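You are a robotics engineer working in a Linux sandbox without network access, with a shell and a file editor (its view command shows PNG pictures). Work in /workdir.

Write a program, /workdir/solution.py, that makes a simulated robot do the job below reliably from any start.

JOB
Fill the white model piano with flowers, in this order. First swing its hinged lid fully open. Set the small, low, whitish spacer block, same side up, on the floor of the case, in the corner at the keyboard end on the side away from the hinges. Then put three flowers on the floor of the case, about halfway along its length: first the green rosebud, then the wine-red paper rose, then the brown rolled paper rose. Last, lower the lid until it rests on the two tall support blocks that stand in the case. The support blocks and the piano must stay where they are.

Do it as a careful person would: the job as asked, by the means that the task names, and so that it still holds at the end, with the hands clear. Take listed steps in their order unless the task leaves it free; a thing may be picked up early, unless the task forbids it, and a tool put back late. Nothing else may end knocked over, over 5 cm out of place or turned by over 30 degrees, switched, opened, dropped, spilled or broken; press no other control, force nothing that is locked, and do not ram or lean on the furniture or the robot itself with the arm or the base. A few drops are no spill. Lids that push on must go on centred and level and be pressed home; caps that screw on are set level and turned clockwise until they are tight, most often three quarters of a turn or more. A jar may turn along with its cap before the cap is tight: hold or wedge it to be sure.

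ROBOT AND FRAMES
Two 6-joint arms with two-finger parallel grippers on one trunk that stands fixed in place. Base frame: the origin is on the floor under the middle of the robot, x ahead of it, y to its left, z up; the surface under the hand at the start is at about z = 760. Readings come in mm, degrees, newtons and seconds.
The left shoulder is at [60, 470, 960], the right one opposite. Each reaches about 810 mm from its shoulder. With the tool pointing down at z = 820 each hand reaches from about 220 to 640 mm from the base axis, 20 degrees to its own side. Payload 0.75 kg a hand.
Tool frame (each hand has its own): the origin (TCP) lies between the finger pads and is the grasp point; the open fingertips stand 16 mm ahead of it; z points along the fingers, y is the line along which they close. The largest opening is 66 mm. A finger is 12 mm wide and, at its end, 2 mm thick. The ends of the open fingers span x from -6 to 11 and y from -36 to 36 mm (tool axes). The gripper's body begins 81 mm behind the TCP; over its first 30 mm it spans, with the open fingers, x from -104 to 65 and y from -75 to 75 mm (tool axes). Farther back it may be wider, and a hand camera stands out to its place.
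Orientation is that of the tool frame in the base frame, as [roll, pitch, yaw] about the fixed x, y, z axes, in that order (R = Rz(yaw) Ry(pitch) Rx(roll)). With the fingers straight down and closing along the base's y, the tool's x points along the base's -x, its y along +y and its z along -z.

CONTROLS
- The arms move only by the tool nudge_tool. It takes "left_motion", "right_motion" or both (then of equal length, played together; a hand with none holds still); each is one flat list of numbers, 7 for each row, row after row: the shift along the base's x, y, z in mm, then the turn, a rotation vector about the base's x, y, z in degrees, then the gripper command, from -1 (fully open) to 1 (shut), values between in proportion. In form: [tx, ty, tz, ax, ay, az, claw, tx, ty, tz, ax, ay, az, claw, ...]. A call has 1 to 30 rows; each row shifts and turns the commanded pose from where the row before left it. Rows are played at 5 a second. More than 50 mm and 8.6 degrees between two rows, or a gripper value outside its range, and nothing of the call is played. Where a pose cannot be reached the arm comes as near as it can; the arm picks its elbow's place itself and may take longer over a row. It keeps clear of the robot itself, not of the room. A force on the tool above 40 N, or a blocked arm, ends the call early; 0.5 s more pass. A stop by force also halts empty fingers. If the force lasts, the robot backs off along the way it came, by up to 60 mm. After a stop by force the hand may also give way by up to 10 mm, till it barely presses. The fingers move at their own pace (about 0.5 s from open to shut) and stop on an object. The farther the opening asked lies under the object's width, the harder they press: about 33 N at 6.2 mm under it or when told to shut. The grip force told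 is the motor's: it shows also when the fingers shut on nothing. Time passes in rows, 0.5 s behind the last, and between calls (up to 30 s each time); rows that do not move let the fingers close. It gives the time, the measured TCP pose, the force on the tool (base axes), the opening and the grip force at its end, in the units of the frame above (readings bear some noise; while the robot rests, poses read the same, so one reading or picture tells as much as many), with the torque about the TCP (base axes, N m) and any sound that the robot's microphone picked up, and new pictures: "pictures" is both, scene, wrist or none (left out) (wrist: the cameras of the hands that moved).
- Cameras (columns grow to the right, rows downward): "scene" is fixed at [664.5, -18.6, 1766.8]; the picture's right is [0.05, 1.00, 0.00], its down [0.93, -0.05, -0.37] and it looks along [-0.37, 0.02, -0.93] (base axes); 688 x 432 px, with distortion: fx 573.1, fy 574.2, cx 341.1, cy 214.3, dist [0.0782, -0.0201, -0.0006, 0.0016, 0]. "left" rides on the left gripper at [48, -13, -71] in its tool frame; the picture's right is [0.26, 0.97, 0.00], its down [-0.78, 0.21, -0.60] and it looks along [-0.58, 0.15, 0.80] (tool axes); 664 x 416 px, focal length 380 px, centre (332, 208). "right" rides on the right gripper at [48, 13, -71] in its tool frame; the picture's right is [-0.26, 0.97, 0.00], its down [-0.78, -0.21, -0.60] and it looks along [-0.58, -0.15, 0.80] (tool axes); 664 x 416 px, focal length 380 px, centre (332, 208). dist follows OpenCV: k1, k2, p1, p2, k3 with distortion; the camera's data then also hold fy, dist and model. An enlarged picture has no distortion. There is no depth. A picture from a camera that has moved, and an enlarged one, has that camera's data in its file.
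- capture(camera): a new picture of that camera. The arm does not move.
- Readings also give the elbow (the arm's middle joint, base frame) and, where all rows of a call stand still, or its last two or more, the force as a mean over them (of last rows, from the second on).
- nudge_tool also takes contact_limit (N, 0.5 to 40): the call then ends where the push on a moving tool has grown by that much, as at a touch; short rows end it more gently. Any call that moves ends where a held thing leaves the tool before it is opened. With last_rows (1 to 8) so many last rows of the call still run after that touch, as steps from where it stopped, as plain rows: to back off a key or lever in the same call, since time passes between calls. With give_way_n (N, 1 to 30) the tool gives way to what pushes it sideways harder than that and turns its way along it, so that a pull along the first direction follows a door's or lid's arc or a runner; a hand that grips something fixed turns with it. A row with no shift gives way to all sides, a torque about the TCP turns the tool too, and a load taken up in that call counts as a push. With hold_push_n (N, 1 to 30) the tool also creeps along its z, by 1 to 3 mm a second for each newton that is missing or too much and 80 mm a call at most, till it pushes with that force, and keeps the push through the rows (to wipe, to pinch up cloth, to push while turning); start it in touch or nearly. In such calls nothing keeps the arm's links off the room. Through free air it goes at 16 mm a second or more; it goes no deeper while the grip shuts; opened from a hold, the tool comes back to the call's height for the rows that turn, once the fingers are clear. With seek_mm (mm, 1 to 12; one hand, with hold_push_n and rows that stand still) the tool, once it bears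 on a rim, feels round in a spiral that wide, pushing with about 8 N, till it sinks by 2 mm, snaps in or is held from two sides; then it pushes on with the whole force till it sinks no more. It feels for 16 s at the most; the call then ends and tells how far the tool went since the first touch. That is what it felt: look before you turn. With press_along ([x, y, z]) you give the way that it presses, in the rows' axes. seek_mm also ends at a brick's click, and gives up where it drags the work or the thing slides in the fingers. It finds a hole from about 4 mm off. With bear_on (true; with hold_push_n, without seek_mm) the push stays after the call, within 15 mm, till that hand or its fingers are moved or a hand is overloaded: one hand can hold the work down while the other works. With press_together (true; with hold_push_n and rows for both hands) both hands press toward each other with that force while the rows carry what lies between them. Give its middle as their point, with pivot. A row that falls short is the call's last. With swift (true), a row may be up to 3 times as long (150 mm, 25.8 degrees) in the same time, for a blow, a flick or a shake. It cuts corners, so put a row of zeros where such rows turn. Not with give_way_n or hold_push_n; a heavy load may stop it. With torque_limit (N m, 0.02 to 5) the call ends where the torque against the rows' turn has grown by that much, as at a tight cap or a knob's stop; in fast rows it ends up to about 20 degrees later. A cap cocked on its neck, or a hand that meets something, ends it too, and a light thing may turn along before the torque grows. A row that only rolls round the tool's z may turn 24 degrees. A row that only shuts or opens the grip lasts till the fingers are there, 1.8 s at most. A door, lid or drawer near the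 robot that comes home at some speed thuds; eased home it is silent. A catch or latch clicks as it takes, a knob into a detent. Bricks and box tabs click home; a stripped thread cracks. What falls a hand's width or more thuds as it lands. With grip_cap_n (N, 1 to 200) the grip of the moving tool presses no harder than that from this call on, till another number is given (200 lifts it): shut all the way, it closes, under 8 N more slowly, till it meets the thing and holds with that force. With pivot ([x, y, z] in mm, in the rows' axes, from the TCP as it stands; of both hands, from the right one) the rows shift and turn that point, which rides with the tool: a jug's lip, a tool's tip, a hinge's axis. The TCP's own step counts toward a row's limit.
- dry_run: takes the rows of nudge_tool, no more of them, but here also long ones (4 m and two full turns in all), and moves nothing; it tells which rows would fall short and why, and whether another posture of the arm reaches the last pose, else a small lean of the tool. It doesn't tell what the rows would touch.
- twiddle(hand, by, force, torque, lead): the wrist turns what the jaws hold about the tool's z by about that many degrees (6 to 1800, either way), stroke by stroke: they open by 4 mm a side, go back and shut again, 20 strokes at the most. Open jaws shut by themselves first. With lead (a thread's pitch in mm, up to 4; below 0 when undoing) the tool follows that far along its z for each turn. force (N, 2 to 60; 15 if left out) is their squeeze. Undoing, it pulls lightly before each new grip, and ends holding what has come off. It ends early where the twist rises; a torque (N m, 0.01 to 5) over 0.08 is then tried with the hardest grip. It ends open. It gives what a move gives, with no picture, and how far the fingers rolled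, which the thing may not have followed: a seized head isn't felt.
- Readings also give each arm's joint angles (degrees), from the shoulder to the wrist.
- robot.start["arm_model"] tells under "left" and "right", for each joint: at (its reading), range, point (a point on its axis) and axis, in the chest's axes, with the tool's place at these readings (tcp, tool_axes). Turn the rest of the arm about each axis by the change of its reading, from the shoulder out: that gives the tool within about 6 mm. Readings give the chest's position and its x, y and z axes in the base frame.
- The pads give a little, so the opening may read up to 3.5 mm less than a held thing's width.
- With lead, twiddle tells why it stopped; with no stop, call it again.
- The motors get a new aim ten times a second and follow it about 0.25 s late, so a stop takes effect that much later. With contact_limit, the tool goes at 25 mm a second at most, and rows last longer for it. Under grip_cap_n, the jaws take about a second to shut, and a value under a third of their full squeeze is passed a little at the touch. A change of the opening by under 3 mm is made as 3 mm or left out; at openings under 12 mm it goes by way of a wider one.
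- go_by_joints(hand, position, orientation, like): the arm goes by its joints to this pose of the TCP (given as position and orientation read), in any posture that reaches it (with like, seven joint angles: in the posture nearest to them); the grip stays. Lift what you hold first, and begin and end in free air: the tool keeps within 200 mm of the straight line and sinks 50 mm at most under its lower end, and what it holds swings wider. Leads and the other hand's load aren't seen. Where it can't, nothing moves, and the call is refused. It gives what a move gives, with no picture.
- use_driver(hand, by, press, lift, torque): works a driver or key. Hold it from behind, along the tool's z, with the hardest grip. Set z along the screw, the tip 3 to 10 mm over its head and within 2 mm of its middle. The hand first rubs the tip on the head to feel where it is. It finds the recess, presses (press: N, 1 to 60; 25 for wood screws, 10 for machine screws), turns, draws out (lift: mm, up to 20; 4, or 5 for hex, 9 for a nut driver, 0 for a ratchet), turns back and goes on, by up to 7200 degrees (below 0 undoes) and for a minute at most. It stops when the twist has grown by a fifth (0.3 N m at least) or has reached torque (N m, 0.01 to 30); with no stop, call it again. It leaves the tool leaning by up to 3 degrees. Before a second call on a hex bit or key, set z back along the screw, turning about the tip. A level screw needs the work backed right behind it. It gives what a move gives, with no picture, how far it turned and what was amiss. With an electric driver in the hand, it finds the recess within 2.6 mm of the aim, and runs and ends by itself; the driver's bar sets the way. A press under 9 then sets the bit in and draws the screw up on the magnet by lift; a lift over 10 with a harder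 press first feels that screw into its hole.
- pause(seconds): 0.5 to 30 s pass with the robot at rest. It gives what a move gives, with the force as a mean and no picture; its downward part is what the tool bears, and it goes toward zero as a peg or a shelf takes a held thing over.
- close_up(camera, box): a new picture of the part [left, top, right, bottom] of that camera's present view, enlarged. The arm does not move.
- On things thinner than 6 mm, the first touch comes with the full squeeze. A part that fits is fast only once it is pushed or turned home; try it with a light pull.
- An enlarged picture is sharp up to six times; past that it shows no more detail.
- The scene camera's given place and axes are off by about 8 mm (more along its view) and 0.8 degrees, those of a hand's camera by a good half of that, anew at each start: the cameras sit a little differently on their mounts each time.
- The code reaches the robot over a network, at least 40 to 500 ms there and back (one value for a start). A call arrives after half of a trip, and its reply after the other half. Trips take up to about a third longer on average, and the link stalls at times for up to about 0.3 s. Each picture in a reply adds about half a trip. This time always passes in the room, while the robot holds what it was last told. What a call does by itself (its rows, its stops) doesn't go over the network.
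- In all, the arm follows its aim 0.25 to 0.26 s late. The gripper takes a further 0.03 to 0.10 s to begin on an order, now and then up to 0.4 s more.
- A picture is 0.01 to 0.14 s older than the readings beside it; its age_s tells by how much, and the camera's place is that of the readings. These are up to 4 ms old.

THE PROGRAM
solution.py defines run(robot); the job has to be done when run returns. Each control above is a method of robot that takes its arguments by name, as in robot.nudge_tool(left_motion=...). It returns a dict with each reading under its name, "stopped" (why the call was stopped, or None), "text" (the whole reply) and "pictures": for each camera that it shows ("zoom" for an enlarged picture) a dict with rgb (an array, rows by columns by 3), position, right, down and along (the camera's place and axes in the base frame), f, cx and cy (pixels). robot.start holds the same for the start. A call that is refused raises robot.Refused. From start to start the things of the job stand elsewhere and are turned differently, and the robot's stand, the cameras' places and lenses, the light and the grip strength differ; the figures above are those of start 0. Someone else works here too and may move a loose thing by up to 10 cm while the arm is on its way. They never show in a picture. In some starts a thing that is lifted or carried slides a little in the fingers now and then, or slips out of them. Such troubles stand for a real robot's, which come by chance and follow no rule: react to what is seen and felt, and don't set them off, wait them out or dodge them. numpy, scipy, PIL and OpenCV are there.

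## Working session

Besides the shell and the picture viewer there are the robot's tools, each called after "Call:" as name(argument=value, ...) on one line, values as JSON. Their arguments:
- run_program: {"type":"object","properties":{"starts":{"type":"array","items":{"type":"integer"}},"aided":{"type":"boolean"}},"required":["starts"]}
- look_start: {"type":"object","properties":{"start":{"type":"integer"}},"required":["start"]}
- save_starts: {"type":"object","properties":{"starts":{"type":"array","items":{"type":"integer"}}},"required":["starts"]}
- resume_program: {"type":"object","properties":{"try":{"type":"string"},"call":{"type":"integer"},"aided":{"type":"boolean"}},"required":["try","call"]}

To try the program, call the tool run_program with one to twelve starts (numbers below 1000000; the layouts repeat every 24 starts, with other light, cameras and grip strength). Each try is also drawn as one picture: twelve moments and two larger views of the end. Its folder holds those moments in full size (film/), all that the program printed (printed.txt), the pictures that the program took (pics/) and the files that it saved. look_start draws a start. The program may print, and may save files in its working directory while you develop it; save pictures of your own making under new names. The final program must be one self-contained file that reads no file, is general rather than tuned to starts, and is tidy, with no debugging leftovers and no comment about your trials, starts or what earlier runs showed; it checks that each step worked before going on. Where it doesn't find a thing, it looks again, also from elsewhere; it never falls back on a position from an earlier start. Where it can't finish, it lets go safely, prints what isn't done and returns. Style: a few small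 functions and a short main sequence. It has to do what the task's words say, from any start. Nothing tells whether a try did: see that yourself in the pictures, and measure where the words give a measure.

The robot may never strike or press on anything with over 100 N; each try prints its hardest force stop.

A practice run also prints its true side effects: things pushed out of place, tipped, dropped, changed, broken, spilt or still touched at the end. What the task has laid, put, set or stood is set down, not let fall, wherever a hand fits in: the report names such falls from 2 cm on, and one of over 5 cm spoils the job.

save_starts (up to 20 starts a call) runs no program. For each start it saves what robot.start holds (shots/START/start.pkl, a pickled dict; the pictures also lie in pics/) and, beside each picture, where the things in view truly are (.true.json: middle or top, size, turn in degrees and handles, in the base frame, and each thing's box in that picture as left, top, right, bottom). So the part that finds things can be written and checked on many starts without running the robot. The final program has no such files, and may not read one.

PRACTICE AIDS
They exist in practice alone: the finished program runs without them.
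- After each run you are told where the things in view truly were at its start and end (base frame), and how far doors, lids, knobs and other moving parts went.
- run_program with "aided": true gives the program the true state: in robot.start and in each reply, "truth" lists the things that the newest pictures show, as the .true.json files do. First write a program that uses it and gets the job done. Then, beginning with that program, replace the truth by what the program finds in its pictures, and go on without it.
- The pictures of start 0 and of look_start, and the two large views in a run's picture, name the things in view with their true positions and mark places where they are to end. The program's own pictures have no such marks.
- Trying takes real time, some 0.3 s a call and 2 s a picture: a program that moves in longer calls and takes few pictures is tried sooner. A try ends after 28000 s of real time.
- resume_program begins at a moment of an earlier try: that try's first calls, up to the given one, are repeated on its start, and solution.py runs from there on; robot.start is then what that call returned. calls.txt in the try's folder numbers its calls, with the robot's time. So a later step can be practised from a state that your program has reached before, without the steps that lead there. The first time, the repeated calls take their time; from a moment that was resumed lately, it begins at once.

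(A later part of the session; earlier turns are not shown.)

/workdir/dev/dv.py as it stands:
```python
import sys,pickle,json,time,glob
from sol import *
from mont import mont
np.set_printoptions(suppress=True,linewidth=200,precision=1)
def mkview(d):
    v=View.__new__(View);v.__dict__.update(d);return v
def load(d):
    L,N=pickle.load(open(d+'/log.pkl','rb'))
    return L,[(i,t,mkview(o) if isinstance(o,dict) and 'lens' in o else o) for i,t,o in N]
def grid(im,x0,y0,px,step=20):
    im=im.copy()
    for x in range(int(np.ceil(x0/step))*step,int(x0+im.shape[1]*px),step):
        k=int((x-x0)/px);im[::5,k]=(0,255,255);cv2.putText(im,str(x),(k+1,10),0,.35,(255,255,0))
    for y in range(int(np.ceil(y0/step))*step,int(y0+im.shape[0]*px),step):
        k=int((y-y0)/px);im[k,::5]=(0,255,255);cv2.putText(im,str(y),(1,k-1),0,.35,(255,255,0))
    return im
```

```bash
cd /workdir && sed -n 900,1373p solution.py
```

```text
def best_grasp(arm, points, thing, lean, straddle, for_case=True):
    """The best way to take a thing with this lean, the fingers wider than it by straddle; or None."""
    options = []
    for twist in range(0, 360, 90 if thing.kind is SPACER and for_case else 15):
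        pose = holding(thing.kind, thing.foot, thing.yaw + twist, lean)
        if arm.reaches(pose, drawn_back(pose, HOVER), raised(pose, 20)):
            joints = arm.solve(*pose)
            opening = breadth(thing.kind, twist) + straddle
            sides = thing.foot + np.outer((-35, 35), pose[1][:, 1])
            bare = thing.foot[2] > 0 or arm.scene.top.holds(sides).all()
            room = min(arm.clearance(points, joints, opening), 2 * AMPLE if bare else AMPLE / 2)
            room = min(room, room * firmness(thing.kind, twist))
            options.append((room - 0.5 * opening * (room > 3) + 40 * (room > 3) - 0.5 * abs(joints[5]),
                            Hold(thing.foot, thing.yaw + twist, lean, opening, pose, room)))
    return best(options)


def best_release(arm, points, kind, feet, lean, opening):
    """The roomiest way to set a thing down at one of these feet, the first if it can; or None."""
    merit, choice = -np.inf, None
    for foot in feet:
        beside = min(room_beside(points, foot) - kind.size[0] / 2 + 2, AMPLE)
        detour = 0.15 * np.linalg.norm(foot - feet[0])
        square = kind is SPACER and foot[2] == FLOOR
        for yaw in (0, 5, -5) if square else sorted(range(-180, 180, 15), key=abs):
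            pose = holding(kind, foot, yaw, lean)
            if beside - detour > merit and arm.reaches(pose, raised(pose, HOVER)):
                room = min(beside, arm.clearance(points, arm.solve(*pose), opening))
                if room - detour > merit:
                    merit, choice = room - detour, Hold(foot, yaw, lean, opening, pose, room)
    return choice


def plan_grasp(arm, points, thing, feet, room=-2):
    """The grasp from which the arm can best set the thing down upright at one of the feet; or None.
    What lies partly under the piano is taken short of its middle."""
    outward = off_piano(thing.foot) / 30
    for straddle, least, short in ((20, 3, 0), (10, 0, 0), (10, 0, 4), (10, -1, 8)):
        options, target = [], thing._replace(foot=thing.foot + short * outward)
        for lean in range(-40, 60, 5):
            grasp = best_grasp(arm, points, target, lean, straddle, feet[0][2] == FLOOR)
            if grasp and grasp.room > least:
                release = best_release(arm, points, thing.kind, feet, lean, grasp.opening - straddle + 7)
                if release and release.room > room:
                    merit = np.log(grasp.room - min(least, 0)) + 1.5 * np.log(release.room + 3) - (lean / 45) ** 2
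                    tried = sum(kind is thing.kind and abs(earlier - lean) <= 10 for kind, earlier in arm.grasps)
                    options.append((merit - 0.3 * tried, grasp))
        if options:
            return best(options)
    return None


def plan_route(arm, points, goal):
    """A path to the goal's joint angles on which the hand stays clear, and a load low."""
    def room(joints):
        offsets = arm.pose(joints)[0] - points
        load = np.maximum(np.hypot(*offsets.T[:2]) - 20, offsets[:, 2] - 7).min() if arm.load else np.inf
        return min(arm.clearance(points, joints, max(arm.opening, arm.width)), load)

    def clear(joints, margin):
        place = arm.pose(joints)[0]
        needed = min(margin, *(gap - 3 + 0.1 * np.linalg.norm(place - end) for end, gap in ends))
        return room(joints) > needed and place[2] > min(30, *(end[2] - 5 for end, _ in ends))

    def detours(joints):
        place, axes = arm.pose(joints)
        homeward = at_height(unit(arm.shoulder - place), 0)
        stops = [arm.solve(at_height(place, z) + back * homeward, axes) for z in (65, 115, 165, 215, 290)
                 for back in (0, z / 2) if z > place[2] - 25 and not (arm.load and (back or z > 165))]
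        return [joints] + [stop for stop in stops if stop is not None]

    def length(stops):
        return (np.abs(np.diff(stops, axis=0)) * (6, 6, 4, 2, 2, 1)).sum()

    ends = [(arm.pose(joints)[0], room(joints)) for joints in (arm.joints, goal)]
    routes = sorted(((arm.joints, a, b, goal) for a in detours(arm.joints) for b in detours(goal)), key=length)
    careful = [(22, ()), (12, ()), (6, ()), (6, (arm.rest,)), (2, ())]
    for margin, extra in [(6, ()), (2, ()), (-4, ())] if arm.load else careful:
        for route in routes:
            stops = (*route[:2], *extra, *route[2:])
            path = [q for a, b in zip(stops, stops[1:]) if a is not b for q in swing(a, b)]
            if all(clear(q, margin) for q in path):
                return path
    raise Trouble(f"the {arm.side} arm has no clear way")


def way_out(grasp):
    """The poses that lift a load out of the case, or off the table and away from the piano."""
    pose = grasp.pose[0] + off_piano(grasp.foot), grasp.pose[1]
    return raised(pose, 6), raised(pose, RISE if grasp.foot[2] else 25)


def stop_at(arm, points, place, joints):
    """A free pose at this place that keeps the load upright, near these joint angles; or None."""
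    options = []
    for yaw in range(0, 360, 15):
        pose = place, hand_axes(yaw, arm.load.lean)
        if arm.reaches(pose):
            room = arm.clearance(points, arm.solve(*pose), 0)
            if room > AMPLE:
                options.append((min(room, 30) / 10 - np.linalg.norm(arm.solve(*pose) - joints), pose))
    return best(options)


def way_round(arm, points, end):
    """Stops that keep a load low over the table, and off the piano for as long as can be."""
    start, first, last = arm.pose()[0], arm.joints, arm.solve(*end)
    if start[2] > FLOOR:
        return []
    entry = np.array([122, 0 if end[0][0] < 20 else end[0][1], end[0][2]]) if end[0][2] > FLOOR else end[0]
    begin, finish, *bearings = (np.arctan2(place[0], -place[1]) for place in (start, entry, *LANE))
    stops = [stop_at(arm, points, place, first + (last - first) * (bearing - begin) / (finish - begin))
             for place, bearing in zip(LANE, bearings) if begin + 0.15 < bearing < finish - 0.15]
    if entry[2] > FLOOR:
        stops.append(stop_at(arm, points, entry, last))
    return [stop for stop in stops if stop]


def round_lid(angle, gap=0.0):
    """The pose in which the open fingers have the lid's edge between them, over the
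    keyboard and near the free corner; the lower one lies by gap under the lid."""
    axes = lid_axes(angle) @ Rotation.from_euler("XY", (75, 220), degrees=True).as_matrix()
    edge = HINGE + lid_axes(angle) @ (LID_WIDTH - 25, LID[0, 1], 0)
    return edge + axes @ (0, LID_JAWS / 2 - gap, 19), axes


# ---------------------------------------------------------------- the job

# What a hand holds: its kind, the hand's lean, how far off the planned grasp it closed, and where it may go.
Load = namedtuple("Load", "kind lean offset feet")


class Job:
    """The robot with what it knows of the piano, the lid and the things."""

    def __init__(self, robot):
        self.robot, self.scene = robot, None
        self.main, self.helper = self.arms = Arm(robot, "right"), Arm(robot, "left")
        self.lid, self.things, self.refuted, self.views = LID_SHUT, {}, [], []
        self.lid_in_hand = self.troubled = False

    # ------------------------------------------------------------ moving

    def obstacles(self, but=()):
        return np.vstack([piano_points(self.lid), self.scene.base_place + STAND @ self.scene.base_axes.T,
                          *[thing_points(thing) for thing in self.things.values() if thing.kind not in but]])

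    def travel(self, arm, pose):
        goal = arm.solve(*pose)
        if goal is None:
            raise Trouble(f"the {arm.side} arm cannot reach its goal")
        self.views = []
        arm.follow(plan_route(arm, self.obstacles([arm.load.kind] if arm.load else ()), goal))

    def park(self, but=None):
        for arm in self.arms:
            if arm is not but and np.abs(arm.joints - arm.rest).max() > 0.1:
                self.travel(arm, arm.pose(arm.rest))

    def viewpoint(self, arm, spot, distance, twist=0):
        """A free pose from which the hand's camera shows the spot, or None."""
        yaw, points = np.degrees(np.arctan2(*(arm.shoulder - spot)[1::-1])) + twist, self.obstacles()
        for lean in (0, 15, 30, 45):
            pose = drawn_back((spot, hand_axes(yaw, lean)), distance)
            if arm.reaches(pose) and arm.clearance(points, arm.solve(*pose), WIDEST) > 25:
                return pose
        return None

    def use(self, arm):
        """Make way for this arm. The first time, look at the table from several poses,
        to learn the arm's errors and its camera's place."""
        self.park(but=arm)
        if arm.calibrated:
            return
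        views, spot = [arm.view_at(arm.first_joints)], np.array((165, 30, 0) if arm is self.main else (-200, -100, 0))
        arm.learn(views[0], arm.first_joints)
        for distance, twist in ((200, 0), (160, -45), (130, 40), (230, 70), (220, -70), (110, 0)):
            pose = self.viewpoint(arm, spot, distance, twist)
            if pose:
                self.travel(arm, pose)
                views.append(arm.look())
            if len(arm.sightings) >= 3 and arm.find_mount(views):
                arm.calibrated = True
                return
        raise Trouble(f"the {arm.side} hand does not find its own pose")

    # ------------------------------------------------------------ looking

    def survey(self):
        for arm in self.arms:
            arm.follow(swing(arm.joints, arm.rest))
        self.scene = Scene(self.robot)
        for arm in self.arms:
            arm.enter(self.scene)
        self.scene.level([arm.view_at(arm.first_joints) for arm in self.arms])
        self.helper, self.main = sorted(self.arms, key=lambda arm: arm.shoulder[0])
        self.views = list(self.scene.tiles)
        for kind in KINDS:
            self.look_for(kind, self.spots())

    def spots(self):
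        """Feet so close together that a look round each covers the table and the open case."""
        table = at_height(np.mgrid[-390:271:60, -210:211:60].reshape(2, -1).T, 0)
        case = at_height(np.mgrid[-45:76:60, -60:121:60].reshape(2, -1).T, FLOOR)
        return [*table[self.scene.top.holds(table * 0.85)], *(case if self.lid > 60 else ())]

    def match(self, view, kind, foot):
        """What is most like the thing near this foot: (likeness, Thing).
        It counts for less where a close look has shown nothing before."""
        def visible(points):
            over_ground = foot[2] > 0 or self.scene.top.holds(view.locate(view.project(points), 0))
            return in_sight(view, points, self.lid) & over_ground

        likeness, thing = (find_block if kind is SPACER else find_flower)(view, kind, foot, 32, visible)
        for error in self.refuted if thing else ():
            likeness *= 0.75 if error.kind is kind and np.linalg.norm(error.foot - thing.foot) < 15 else 1
        return likeness, thing

    def scene_view(self, foot):
        """A close-up, taken since the arms last moved, with as much round the foot as the camera sees."""
        around = foot + at_height(45 * square_grid(1), 0)
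        around = around[self.scene.whole.shows(around)]
        for view in self.views:
            if view.shows(around).all():
                return view
        self.views.append(self.scene.look_at(foot))
        return self.views[-1]

    def look_for(self, kind, feet, least=0.55, view=None):
        """Look for a thing round these feet, in this view or with the scene camera, and note where it is."""
        likeness, thing = max((self.match(view or self.scene_view(foot), kind, foot) for foot in feet),
                              key=lambda pair: pair[0], default=(0, None))
        if likeness > least:
            self.things[kind] = thing
        return likeness > least

    def lookouts(self, kind):
        """The hands' free poses over the table, as (arm, pose, the cells that it shows)."""
        points = self.obstacles()
        for arm, spot, yaw in product(self.arms, self.spots(), range(0, 360, 45)):
            for pose in (spot + 70 * UP, hand_axes(yaw, 10)), (spot + 130 * UP, hand_axes(yaw, -15)):
                if arm.reaches(pose) and arm.clearance(points, arm.solve(*pose), WIDEST) > 20:
                    yield arm, pose, coverage(arm.view_at(arm.solve(*pose)), kind, self.lid)

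    def look_by_hand(self, kind):
        """Look for a thing with the hands' cameras: first near its last place, where the scene camera cannot see."""
        last, stray = (self.things[kind].foot, 200) if kind in self.things else (np.zeros(3), 340)
        feet = [foot for foot in self.spots() if np.linalg.norm(foot - last) < stray]
        odds = self.scene.top.holds(SEARCH_CELLS) / (1 + (np.linalg.norm(SEARCH_CELLS - last, axis=3) / 110) ** 6)
        odds[coverage(self.scene.whole, kind, self.lid, by_hand=False)] /= 100
        lookouts = list(self.lookouts(kind))
        for _ in range(10):
            arm, pose, shown = lookouts.pop(np.argmax([odds[shown].sum() for _, _, shown in lookouts]))
            odds[shown] /= 10
            self.use(arm)
            arm.opening = WIDEST
            self.travel(arm, pose)
            view = arm.look()
            if self.look_for(kind, [foot for foot in feet if np.linalg.norm(foot - view.place) < 300], 0.6, view):
                return True
        return False

    def find(self, kind):
        """Look where the things are now; for this one everywhere, if it is not where it was."""
        self.park()
        there = [thing.kind for thing in list(self.things.values()) if self.look_for(thing.kind, [thing.foot], 0.4)]
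        if not (kind in there or self.look_for(kind, self.spots()) or self.look_by_hand(kind)):
            raise Trouble(f"the {kind.name} was not found")
        return self.things[kind]

    # ------------------------------------------------------------ carrying

    def close_in(self, arm, kind, feet):
        """Bring the open hand before the thing and look at it from there. Returns the grasp."""
        for _ in range(3):
            thing = self.things[kind]
            grasp = plan_grasp(arm, self.obstacles([kind]), thing, feet)
            if not grasp:
                raise Trouble(f"the {arm.side} hand has no room to take the {kind.name}")
            arm.opening = grasp.opening
            self.travel(arm, drawn_back(grasp.pose, HOVER))
            view = arm.look()
            likeness, seen = self.match(view, kind, thing.foot)
            if likeness < 0.35:
                break
            shift = seen.foot - thing.foot
            twist = (seen.yaw - thing.yaw + 45) % 90 - 45 if kind is SPACER else 0
            if np.linalg.norm(shift) < 8 and abs(twist) < 8:
                ray = unit(thing.foot - view.place)
                foot = grasp.foot + at_height(shift - ray * (shift @ ray), 0)
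                return grasp._replace(pose=holding(kind, foot, grasp.yaw + twist, grasp.lean))
            self.things[kind] = seen
        self.refuted.append(self.things[kind])
        raise Trouble(f"the {kind.name} is not where it was")

    def take(self, arm, kind, feet):
        grasp = self.close_in(arm, kind, feet)
        arm.grasps.append((kind, grasp.lean))
        arm.settle(drawn_back(grasp.pose, 28), 2.5)
        arm.slide(drawn_back(grasp.pose, 1), step=6)
        arm.settle(grasp.pose, 1.3)
        offset = (arm.pose()[0] - grasp.pose[0]) @ grasp.pose[1] * (1, 0, 1)
        arm.load = Load(kind, grasp.lean, offset, feet)
        if kind.squeeze:
            arm.grip(*[0] * 10, grip_cap_n=kind.squeeze)
        else:
            width = breadth(kind, grasp.yaw - self.things[kind].yaw)
            arm.pinch(width, grasp.pose, 8 * UP + 0.15 * off_piano(grasp.foot))
        arm.slide(*way_out(grasp), step=6)
        arm.check_load()

    def set_down(self, arm, feet):
        kind, lean, offset, _ = arm.load
        points = self.obstacles([kind])
        release = best_release(arm, points, kind, feet, lean, arm.width + kind.parting)
        if not release or release.room < -4:
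            raise Trouble(f"there is no room to set the {kind.name} down")
        above = raised(release.pose, RISE if release.foot[2] else 20)
        for stop in [*way_round(arm, points, above), above]:
            self.travel(arm, stop)
            arm.look()
            arm.check_load()
        pose = release.pose[0] + above[1] @ offset + UP, above[1]
        arm.settle((at_height(pose[0], above[0][2]), pose[1]), 2)
        arm.slide(raised(pose, 6), step=6)
        arm.settle(raised(pose, 6), 1.5)
        arm.slide(pose, step=3)
        self.release(arm, Thing(kind, release.foot, release.yaw))

    def carry(self, arm, kind, feet):
        self.take(arm, kind, feet)
        self.set_down(arm, feet)

    def release(self, arm, thing):
        self.things[thing.kind] = thing
        arm.let_go()
        arm.slide(raised(arm.pose(), HOVER), step=7)

    def bare_feet(self, near, but):
        """Free places on the table, the nearest first."""
        feet, points = at_height(np.mgrid[-300:260:10, -200:150:5].reshape(2, -1).T, 0), self.obstacles([but])
        feet = feet[(self.scene.top.bare_round(feet) > 24) & ~inside(CASE, feet)]
        for foot in sorted(feet, key=lambda foot: np.linalg.norm(foot - near)):
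            apart = [np.linalg.norm(thing.foot - foot) for thing in self.things.values() if thing.kind is not but]
            if room_beside(points, foot) > 29 and min(apart, default=99) > 55:
                yield foot

    def at_hand(self, thing):
        """Whether the scene camera will show the thing, and the main hand have room for it."""
        points = np.vstack([self.obstacles(KINDS[:KINDS.index(thing.kind) + 1]), piano_points(LID_OPEN)])
        grasps = [best_grasp(self.main, points, thing, lean, 20) for lean in (25, -25)]
        return (any(grasp and grasp.room > 1.5 * AMPLE for grasp in grasps)
                and in_sight(self.scene.whole, thing.foot + at_height(12 * square_grid(1), 8), LID_SHUT).all())

    def bring_near(self, kind):
        """Set a thing down anew on the table: where the main hand can take it well, or else nearer to an arm."""
        thing, points = self.things[kind], self.obstacles([kind])
        for arm in (self.helper, self.main) if behind(thing.foot) else (self.main, self.helper):
            self.use(arm)
            handy = (foot for foot in self.bare_feet(thing.foot, kind) if foot[0] > 0
                     and np.linalg.norm(foot - arm.shoulder) < 730 and self.at_hand(thing._replace(foot=foot)))
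            nearer = self.bare_feet(thing.foot + 100 * unit(at_height(arm.shoulder - thing.foot, 0)), kind)
            for foot in chain(islice(handy, 0, 200, 2), islice(nearer, 0, 200, 20)):
                if plan_grasp(arm, points, thing, [foot], room=5):
                    return self.carry(arm, kind, [foot])
        raise Trouble(f"no hand reaches the {kind.name}")

    def gather(self):
        """While the lid is still down and out of the way, fetch what lies behind the piano."""
        for kind in KINDS * 2:
            if behind(self.find(kind).foot):
                self.bring_near(kind)

    def goal_for(self, kind):
        """Feet as near to its goal as can be to which the main hand can carry the thing; or None."""
        for step, room in ((4, 1), (9, 1), (4, -1.5), (14, -1.5)):
            if plan_grasp(self.main, self.obstacles([kind]), self.things[kind], goal_feet(kind, step), room):
                return goal_feet(kind, step)
        return None

    def put(self, kind):
        for _ in range(3):
            if in_place(self.find(kind)):
                return
            self.use(self.main)
            feet = self.goal_for(kind)
            if feet:
                self.carry(self.main, kind, feet)
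            else:
                self.bring_near(kind)
        raise Trouble(f"the {kind.name} is not in its place")

    def review(self):
        for kind in KINDS:
            self.put(kind)

    # ------------------------------------------------------------ the lid

    def see_lid(self):
        self.park()
        angle = lid_angle_in(self.scene.look_at((-20, 0, RIM + 40), 0.8))
        self.lid = LID_OPEN if angle > LID_OPEN - 2.5 else LID_SHUT if angle < LID_SHUT + 10 else angle
        return self.lid

    def swing_lid(self, goal):
        if self.see_lid() == goal:
            return
        arm = self.helper
        self.use(arm)
        pose = round_lid(self.lid, 7)
        arm.grip(LID_JAWS, grip_cap_n=200)
        self.travel(arm, drawn_back(pose, HOVER))
        arm.settle(drawn_back(pose, 35), 2)
        arm.slide(pose, step=7)
        self.guide_lid(self.lid, goal)
        if self.see_lid() != goal:
            raise Trouble(f"the lid stands at {self.lid:.0f} degrees, not at {goal:.0f}")

    def guide_lid(self, start, goal):
        """With the lid between the fingers, ease it to the goal and leave it there."""
        arm, end = self.helper, min(goal, LID_OPEN - 2)
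        self.lid_in_hand = True
        arm.slide(*[round_lid(end + (start - end) * rest ** 1.5) for rest in np.linspace(1, 0, 52)])
        self.lid = goal
        arm.slide(round_lid(goal, 7), step=1.5)
        arm.slide(drawn_back(round_lid(goal, 7), HOVER), step=6)
        self.lid_in_hand = False

    # ------------------------------------------------------------ troubles

    def free_hand(self, arm):
        """After a trouble: set down what is held or lean the lid open, and draw the hand back."""
        place, axes = arm.pose()
        if arm.load and arm.holds():
            feet = arm.load.feet or list(islice(self.bare_feet(at_height(place, 0), arm.load.kind), 0, 200, 20))
            arm.load = arm.load._replace(feet=None)
            self.set_down(arm, feet)
        elif arm.load:
            self.release(arm, Thing(arm.load.kind, at_height(place, FLOOR if inside(CASE, place) else 0), 0))
        elif self.lid_in_hand and arm is self.helper:
            self.guide_lid(best((-np.linalg.norm(round_lid(angle)[0] - place), angle)
                                for angle in np.arange(LID_SHUT, LID_OPEN)), LID_OPEN)
        elif place[2] < 150:
            arm.slide(drawn_back((place, axes), 30))

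    def attempt(self, step, tries=8):
        """Do a step, and again with freed hands after each trouble. Returns whether it worked."""
        for _ in range(tries):
            try:
                for arm in self.arms if self.troubled and self.scene else ():
                    self.free_hand(arm)
                self.troubled = False
                step()
                return True
            except (Trouble, self.robot.Refused) as trouble:
                print("Trouble:", trouble)
                self.troubled = True
        return False


def run(robot):
    job = Job(robot)
    steps = [("find the piano", job.survey),
             ("bring the things within reach", job.gather),
             ("open the lid", partial(job.swing_lid, LID_OPEN)),
             *[(f"set the {kind.name} in the case", partial(job.put, kind)) for kind in KINDS],
             ("see that all lie in their places", job.review),
             ("lower the lid", partial(job.swing_lid, LID_SHUT))]
    while steps and job.attempt(steps[0][1]):
        steps.pop(0)
    if job.scene:
        job.attempt(job.park, 4)
    if steps:
        print("Not done:", "; ".join(name for name, _ in steps))
```

View /workdir/runs/058_start246/film.png

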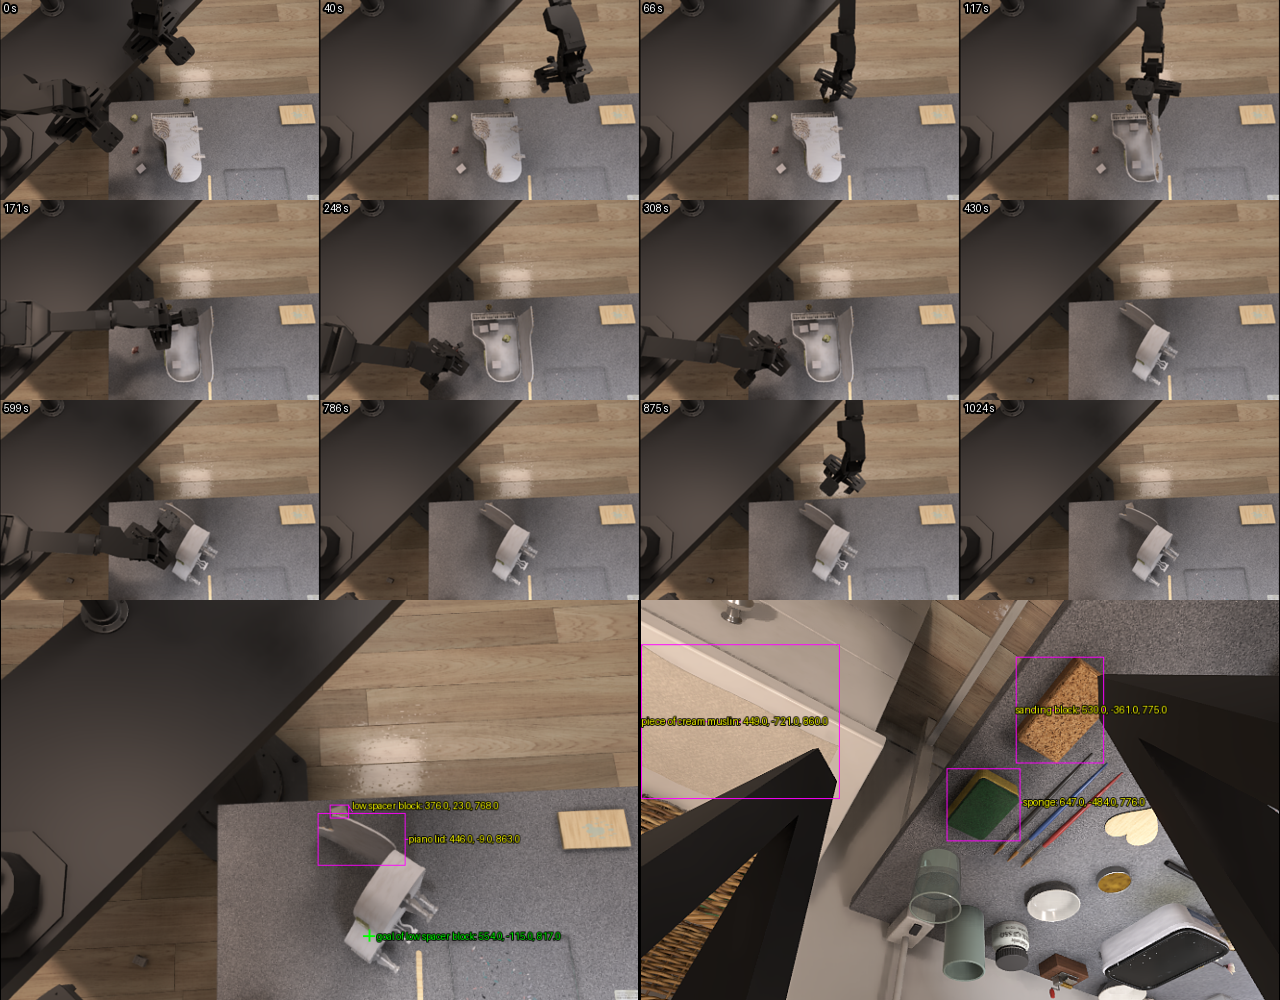

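View /workdir/runs/058_start243/film.png

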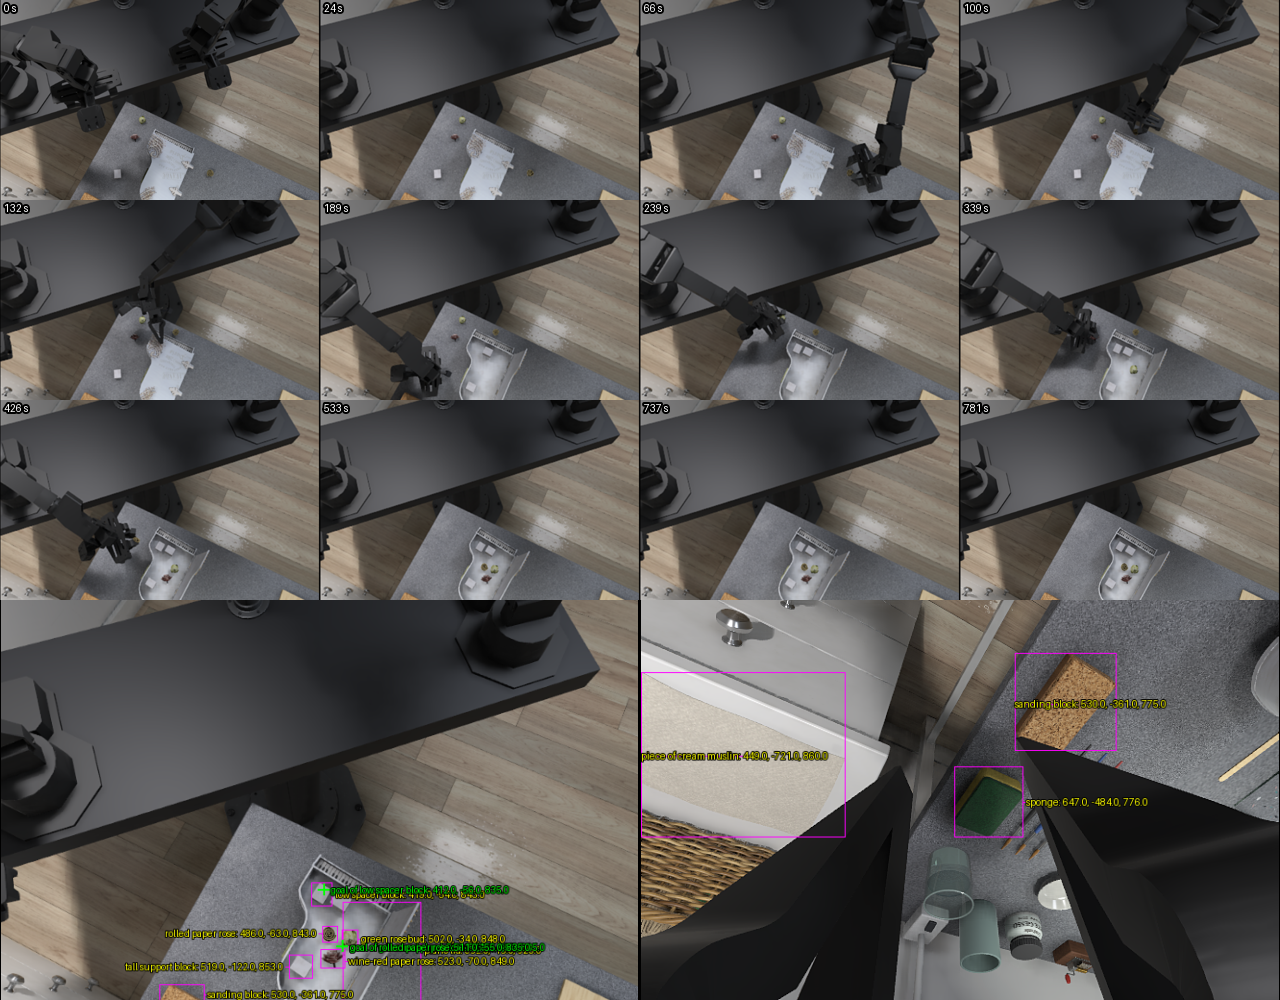

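```bash
cd /workdir && ls runs/058_start246 runs/058_start246/pics | tr '\n' ' ' | cut -c1-5000; echo; sed -n 1,5p runs/058_start246/calls.txt | cut -c1-300; cat dev/pv.py
```

```text
runs/058_start246: calls.txt film film.png pics printed.txt solution.py  runs/058_start246/pics: 000_left.json 000_left.png 000_right.json 000_right.png 000_scene.json 000_scene.png 004_scene.json 004_scene.png 005_zoom.json 005_zoom.png 006_zoom.json 006_zoom.png 007_zoom.json 007_zoom.png 008_zoom.json 008_zoom.png 009_zoom.json 009_zoom.png 010_zoom.json 010_zoom.png 011_zoom.json 011_zoom.png 012_zoom.json 012_zoom.png 013_zoom.json 013_zoom.png 014_zoom.json 014_zoom.png 016_zoom.json 016_zoom.png 017_zoom.json 017_zoom.png 018_zoom.json 018_zoom.png 019_zoom.json 019_zoom.png 020_zoom.json 020_zoom.png 022_zoom.json 022_zoom.png 023_zoom.json 023_zoom.png 024_zoom.json 024_zoom.png 025_zoom.json 025_zoom.png 027_zoom.json 027_zoom.png 028_zoom.json 028_zoom.png 029_zoom.json 029_zoom.png 032_left.json 032_left.png 034_left.json 034_left.png 038_left.json 038_left.png 049_left.json 049_left.png 060_zoom.json 060_zoom.png 061_zoom.json 061_zoom.png 062_zoom.json 062_zoom.png 076_zoom.json 076_zoom.png 077_zoom.json 077_zoom.png 078_zoom.json 078_zoom.png 080_right.json 080_right.png 083_right.json 083_right.png 085_right.json 085_right.png 095_right.json 095_right.png 098_right.json 098_right.png 105_zoom.json 105_zoom.png 108_right.json 108_right.png 115_right.json 115_right.png 117_right.json 117_right.png 125_zoom.json 125_zoom.png 128_right.json 128_right.png 208_right.json 208_right.png 211_right.json 211_right.png 212_right.json 212_right.png 214_right.json 214_right.png 215_right.json 215_right.png 223_zoom.json 223_zoom.png 225_right.json 225_right.png 229_zoom.json 229_zoom.png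 230_zoom.json 230_zoom.png 231_zoom.json 231_zoom.png 232_zoom.json 232_zoom.png 233_zoom.json 233_zoom.png 234_zoom.json 234_zoom.png 235_zoom.json 235_zoom.png 236_zoom.json 236_zoom.png 237_zoom.json 237_zoom.png 238_zoom.json 238_zoom.png 239_zoom.json 239_zoom.png 240_zoom.json 240_zoom.png 241_zoom.json 241_zoom.png 242_zoom.json 242_zoom.png 243_zoom.json 243_zoom.png 244_zoom.json 244_zoom.png 245_zoom.json 245_zoom.png 246_zoom.json 246_zoom.png 249_left.json 249_left.png 251_left.json 251_left.png 256_right.json 256_right.png 258_right.json 258_right.png 261_left.json 261_left.png 265_right.json 265_right.png 268_left.json 268_left.png 270_left.json 270_left.png 274_right.json 274_right.png 276_right.json 276_right.png 279_zoom.json 279_zoom.png 280_zoom.json 280_zoom.png 281_zoom.json 281_zoom.png 282_zoom.json 282_zoom.png 283_zoom.json 283_zoom.png 284_zoom.json 284_zoom.png 285_zoom.json 285_zoom.png 286_zoom.json 286_zoom.png 287_zoom.json 287_zoom.png 288_zoom.json 288_zoom.png 289_zoom.json 289_zoom.png 290_zoom.json 290_zoom.png 291_zoom.json 291_zoom.png 292_zoom.json 292_zoom.png 293_zoom.json 293_zoom.png 294_zoom.json 294_zoom.png 295_zoom.json 295_zoom.png 296_zoom.json 296_zoom.png 299_left.json 299_left.png 301_left.json 301_left.png 305_right.json 305_right.png 307_right.json 307_right.png 311_left.json 311_left.png 314_right.json 314_right.png 318_left.json 318_left.png 320_left.json 320_left.png 323_right.json 323_right.png 325_right.json 325_right.png 329_zoom.json 329_zoom.png 330_zoom.json 330_zoom.png 331_zoom.json 331_zoom.png 332_zoom.json 332_zoom.png 333_zoom.json 333_zoom.png 334_zoom.json 334_zoom.png 335_zoom.json 335_zoom.png 336_zoom.json 336_zoom.png 337_zoom.json 337_zoom.png 338_zoom.json 338_zoom.png 339_zoom.json 339_zoom.png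 340_zoom.json 340_zoom.png 341_zoom.json 341_zoom.png 342_zoom.json 342_zoom.png 343_zoom.json 343_zoom.png 344_zoom.json 344_zoom.png 345_zoom.json 345_zoom.png 346_zoom.json 346_zoom.png 348_left.json 348_left.png 350_left.json 350_left.png 354_right.json 354_right.png 356_right.json 356_right.png 359_left.json 359_left.png 363_right.json 363_right.png 366_left.json 366_left.png 368_left.json 368_left.png 371_right.json 371_right.png 373_right.json 373_right.png 377_zoom.json 377_zoom.png 378_zoom.json 378_zoom.png 379_zoom.json 379_zoom.png 380_zoom.json 380_zoom.png 381_zoom.json 381_zoom.png 382_zoom.json 382_zoom.png 383_zoom.json 383_zoom.png 384_zoom.json 384_zoom.png 385_zoom.json 385_zoom.png 386_zoom.json 386_zoom.png 387_zoom.json 387_zoom.png 388_zoom.json 388_zoom.png 389_zoom.json 389_zoom.png 390_zoom.json 390_zoom.png 391_zoom.json 391_zoom.png 392_zoom.json 392_zoom.png 393_zoom.json 393_zoom.png 394_zoom.json 394_zoom.png 396_left.json 396_left.png 398_left.json 398_left.png 401_right.json 401_right.png 404_right.json 404_right.png 407_left.json 407_left.png 410_right.json 410_right.png 414_left.json 414_left.png 416_left.json 416_left.png 419_right.json 419_right.png 421_right.json 421_right.png 424_zoom.json 424_zoom.png 425_zoom.json 425_zoom.png 426_zoom.json 426_zoom.png 427_zoom.json 427_zoom.png 428_zoom.json 428_zoom.png 429_zoom.json 429_zoom.png 430_zoom.json 430_zoom.png 431_zoom.json 431_zoom.png 432_zoom.json 432_zoom.png 433_zoom.json 433_zoom.png 434_zoom.json 434_zoom.png 435_zoom.json 435_zoom.png 436_zoom.json 436_zoo

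1 3.0 s nudge_tool
2 7.2 s nudge_tool
3 7.2 s capture
4 8.7 s close_up
5 9.3 s close_up
# pv.py RUN cols scale names... : montage of a clean run's pictures -> view/a.png
from dv import *
d=glob.glob('../runs/'+sys.argv[1]+'*')[0]
ims=[]
for n in sys.argv[4:]:
    f=glob.glob(f'{d}/pics/{int(n):03d}_*.png')[0]
    im=cv2.imread(f)[...,::-1].copy();im=cv2.resize(im,(664,416));cv2.putText(im,n,(5,25),0,.9,(255,255,0),2);ims.append(im)
mont(ims,'../view/a.png',int(sys.argv[2]),float(sys.argv[3]))
```

```bash
cd /workdir/dev && sed -n 205,232p ../runs/058_start246/calls.txt | tr '\n' ';'; python3 pv.py 058_start246 3 0.75 208 211 212 214 215 223 225 229 230
```

```text
205 352.8 s close_up;206 353.0 s close_up;207 353.2 s close_up;208 353.6 s close_up;209 353.7 s close_up;210 353.9 s close_up;211 354.3 s close_up;212 354.4 s close_up;213 354.5 s close_up;214 363.1 s nudge_tool;215 363.8 s nudge_tool;216 368.7 s nudge_tool;217 369.5 s nudge_tool;218 377.5 s nudge_tool;219 378.3 s nudge_tool;220 382.5 s nudge_tool;221 383.2 s nudge_tool;222 386.9 s nudge_tool;223 387.6 s nudge_tool;224 393.6 s nudge_tool;225 397.8 s nudge_tool;226 398.6 s nudge_tool;227 404.4 s nudge_tool;228 408.4 s nudge_tool;229 409.1 s nudge_tool;230 414.2 s nudge_tool;231 418.2 s nudge_tool;232 418.9 s nudge_tool;
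```

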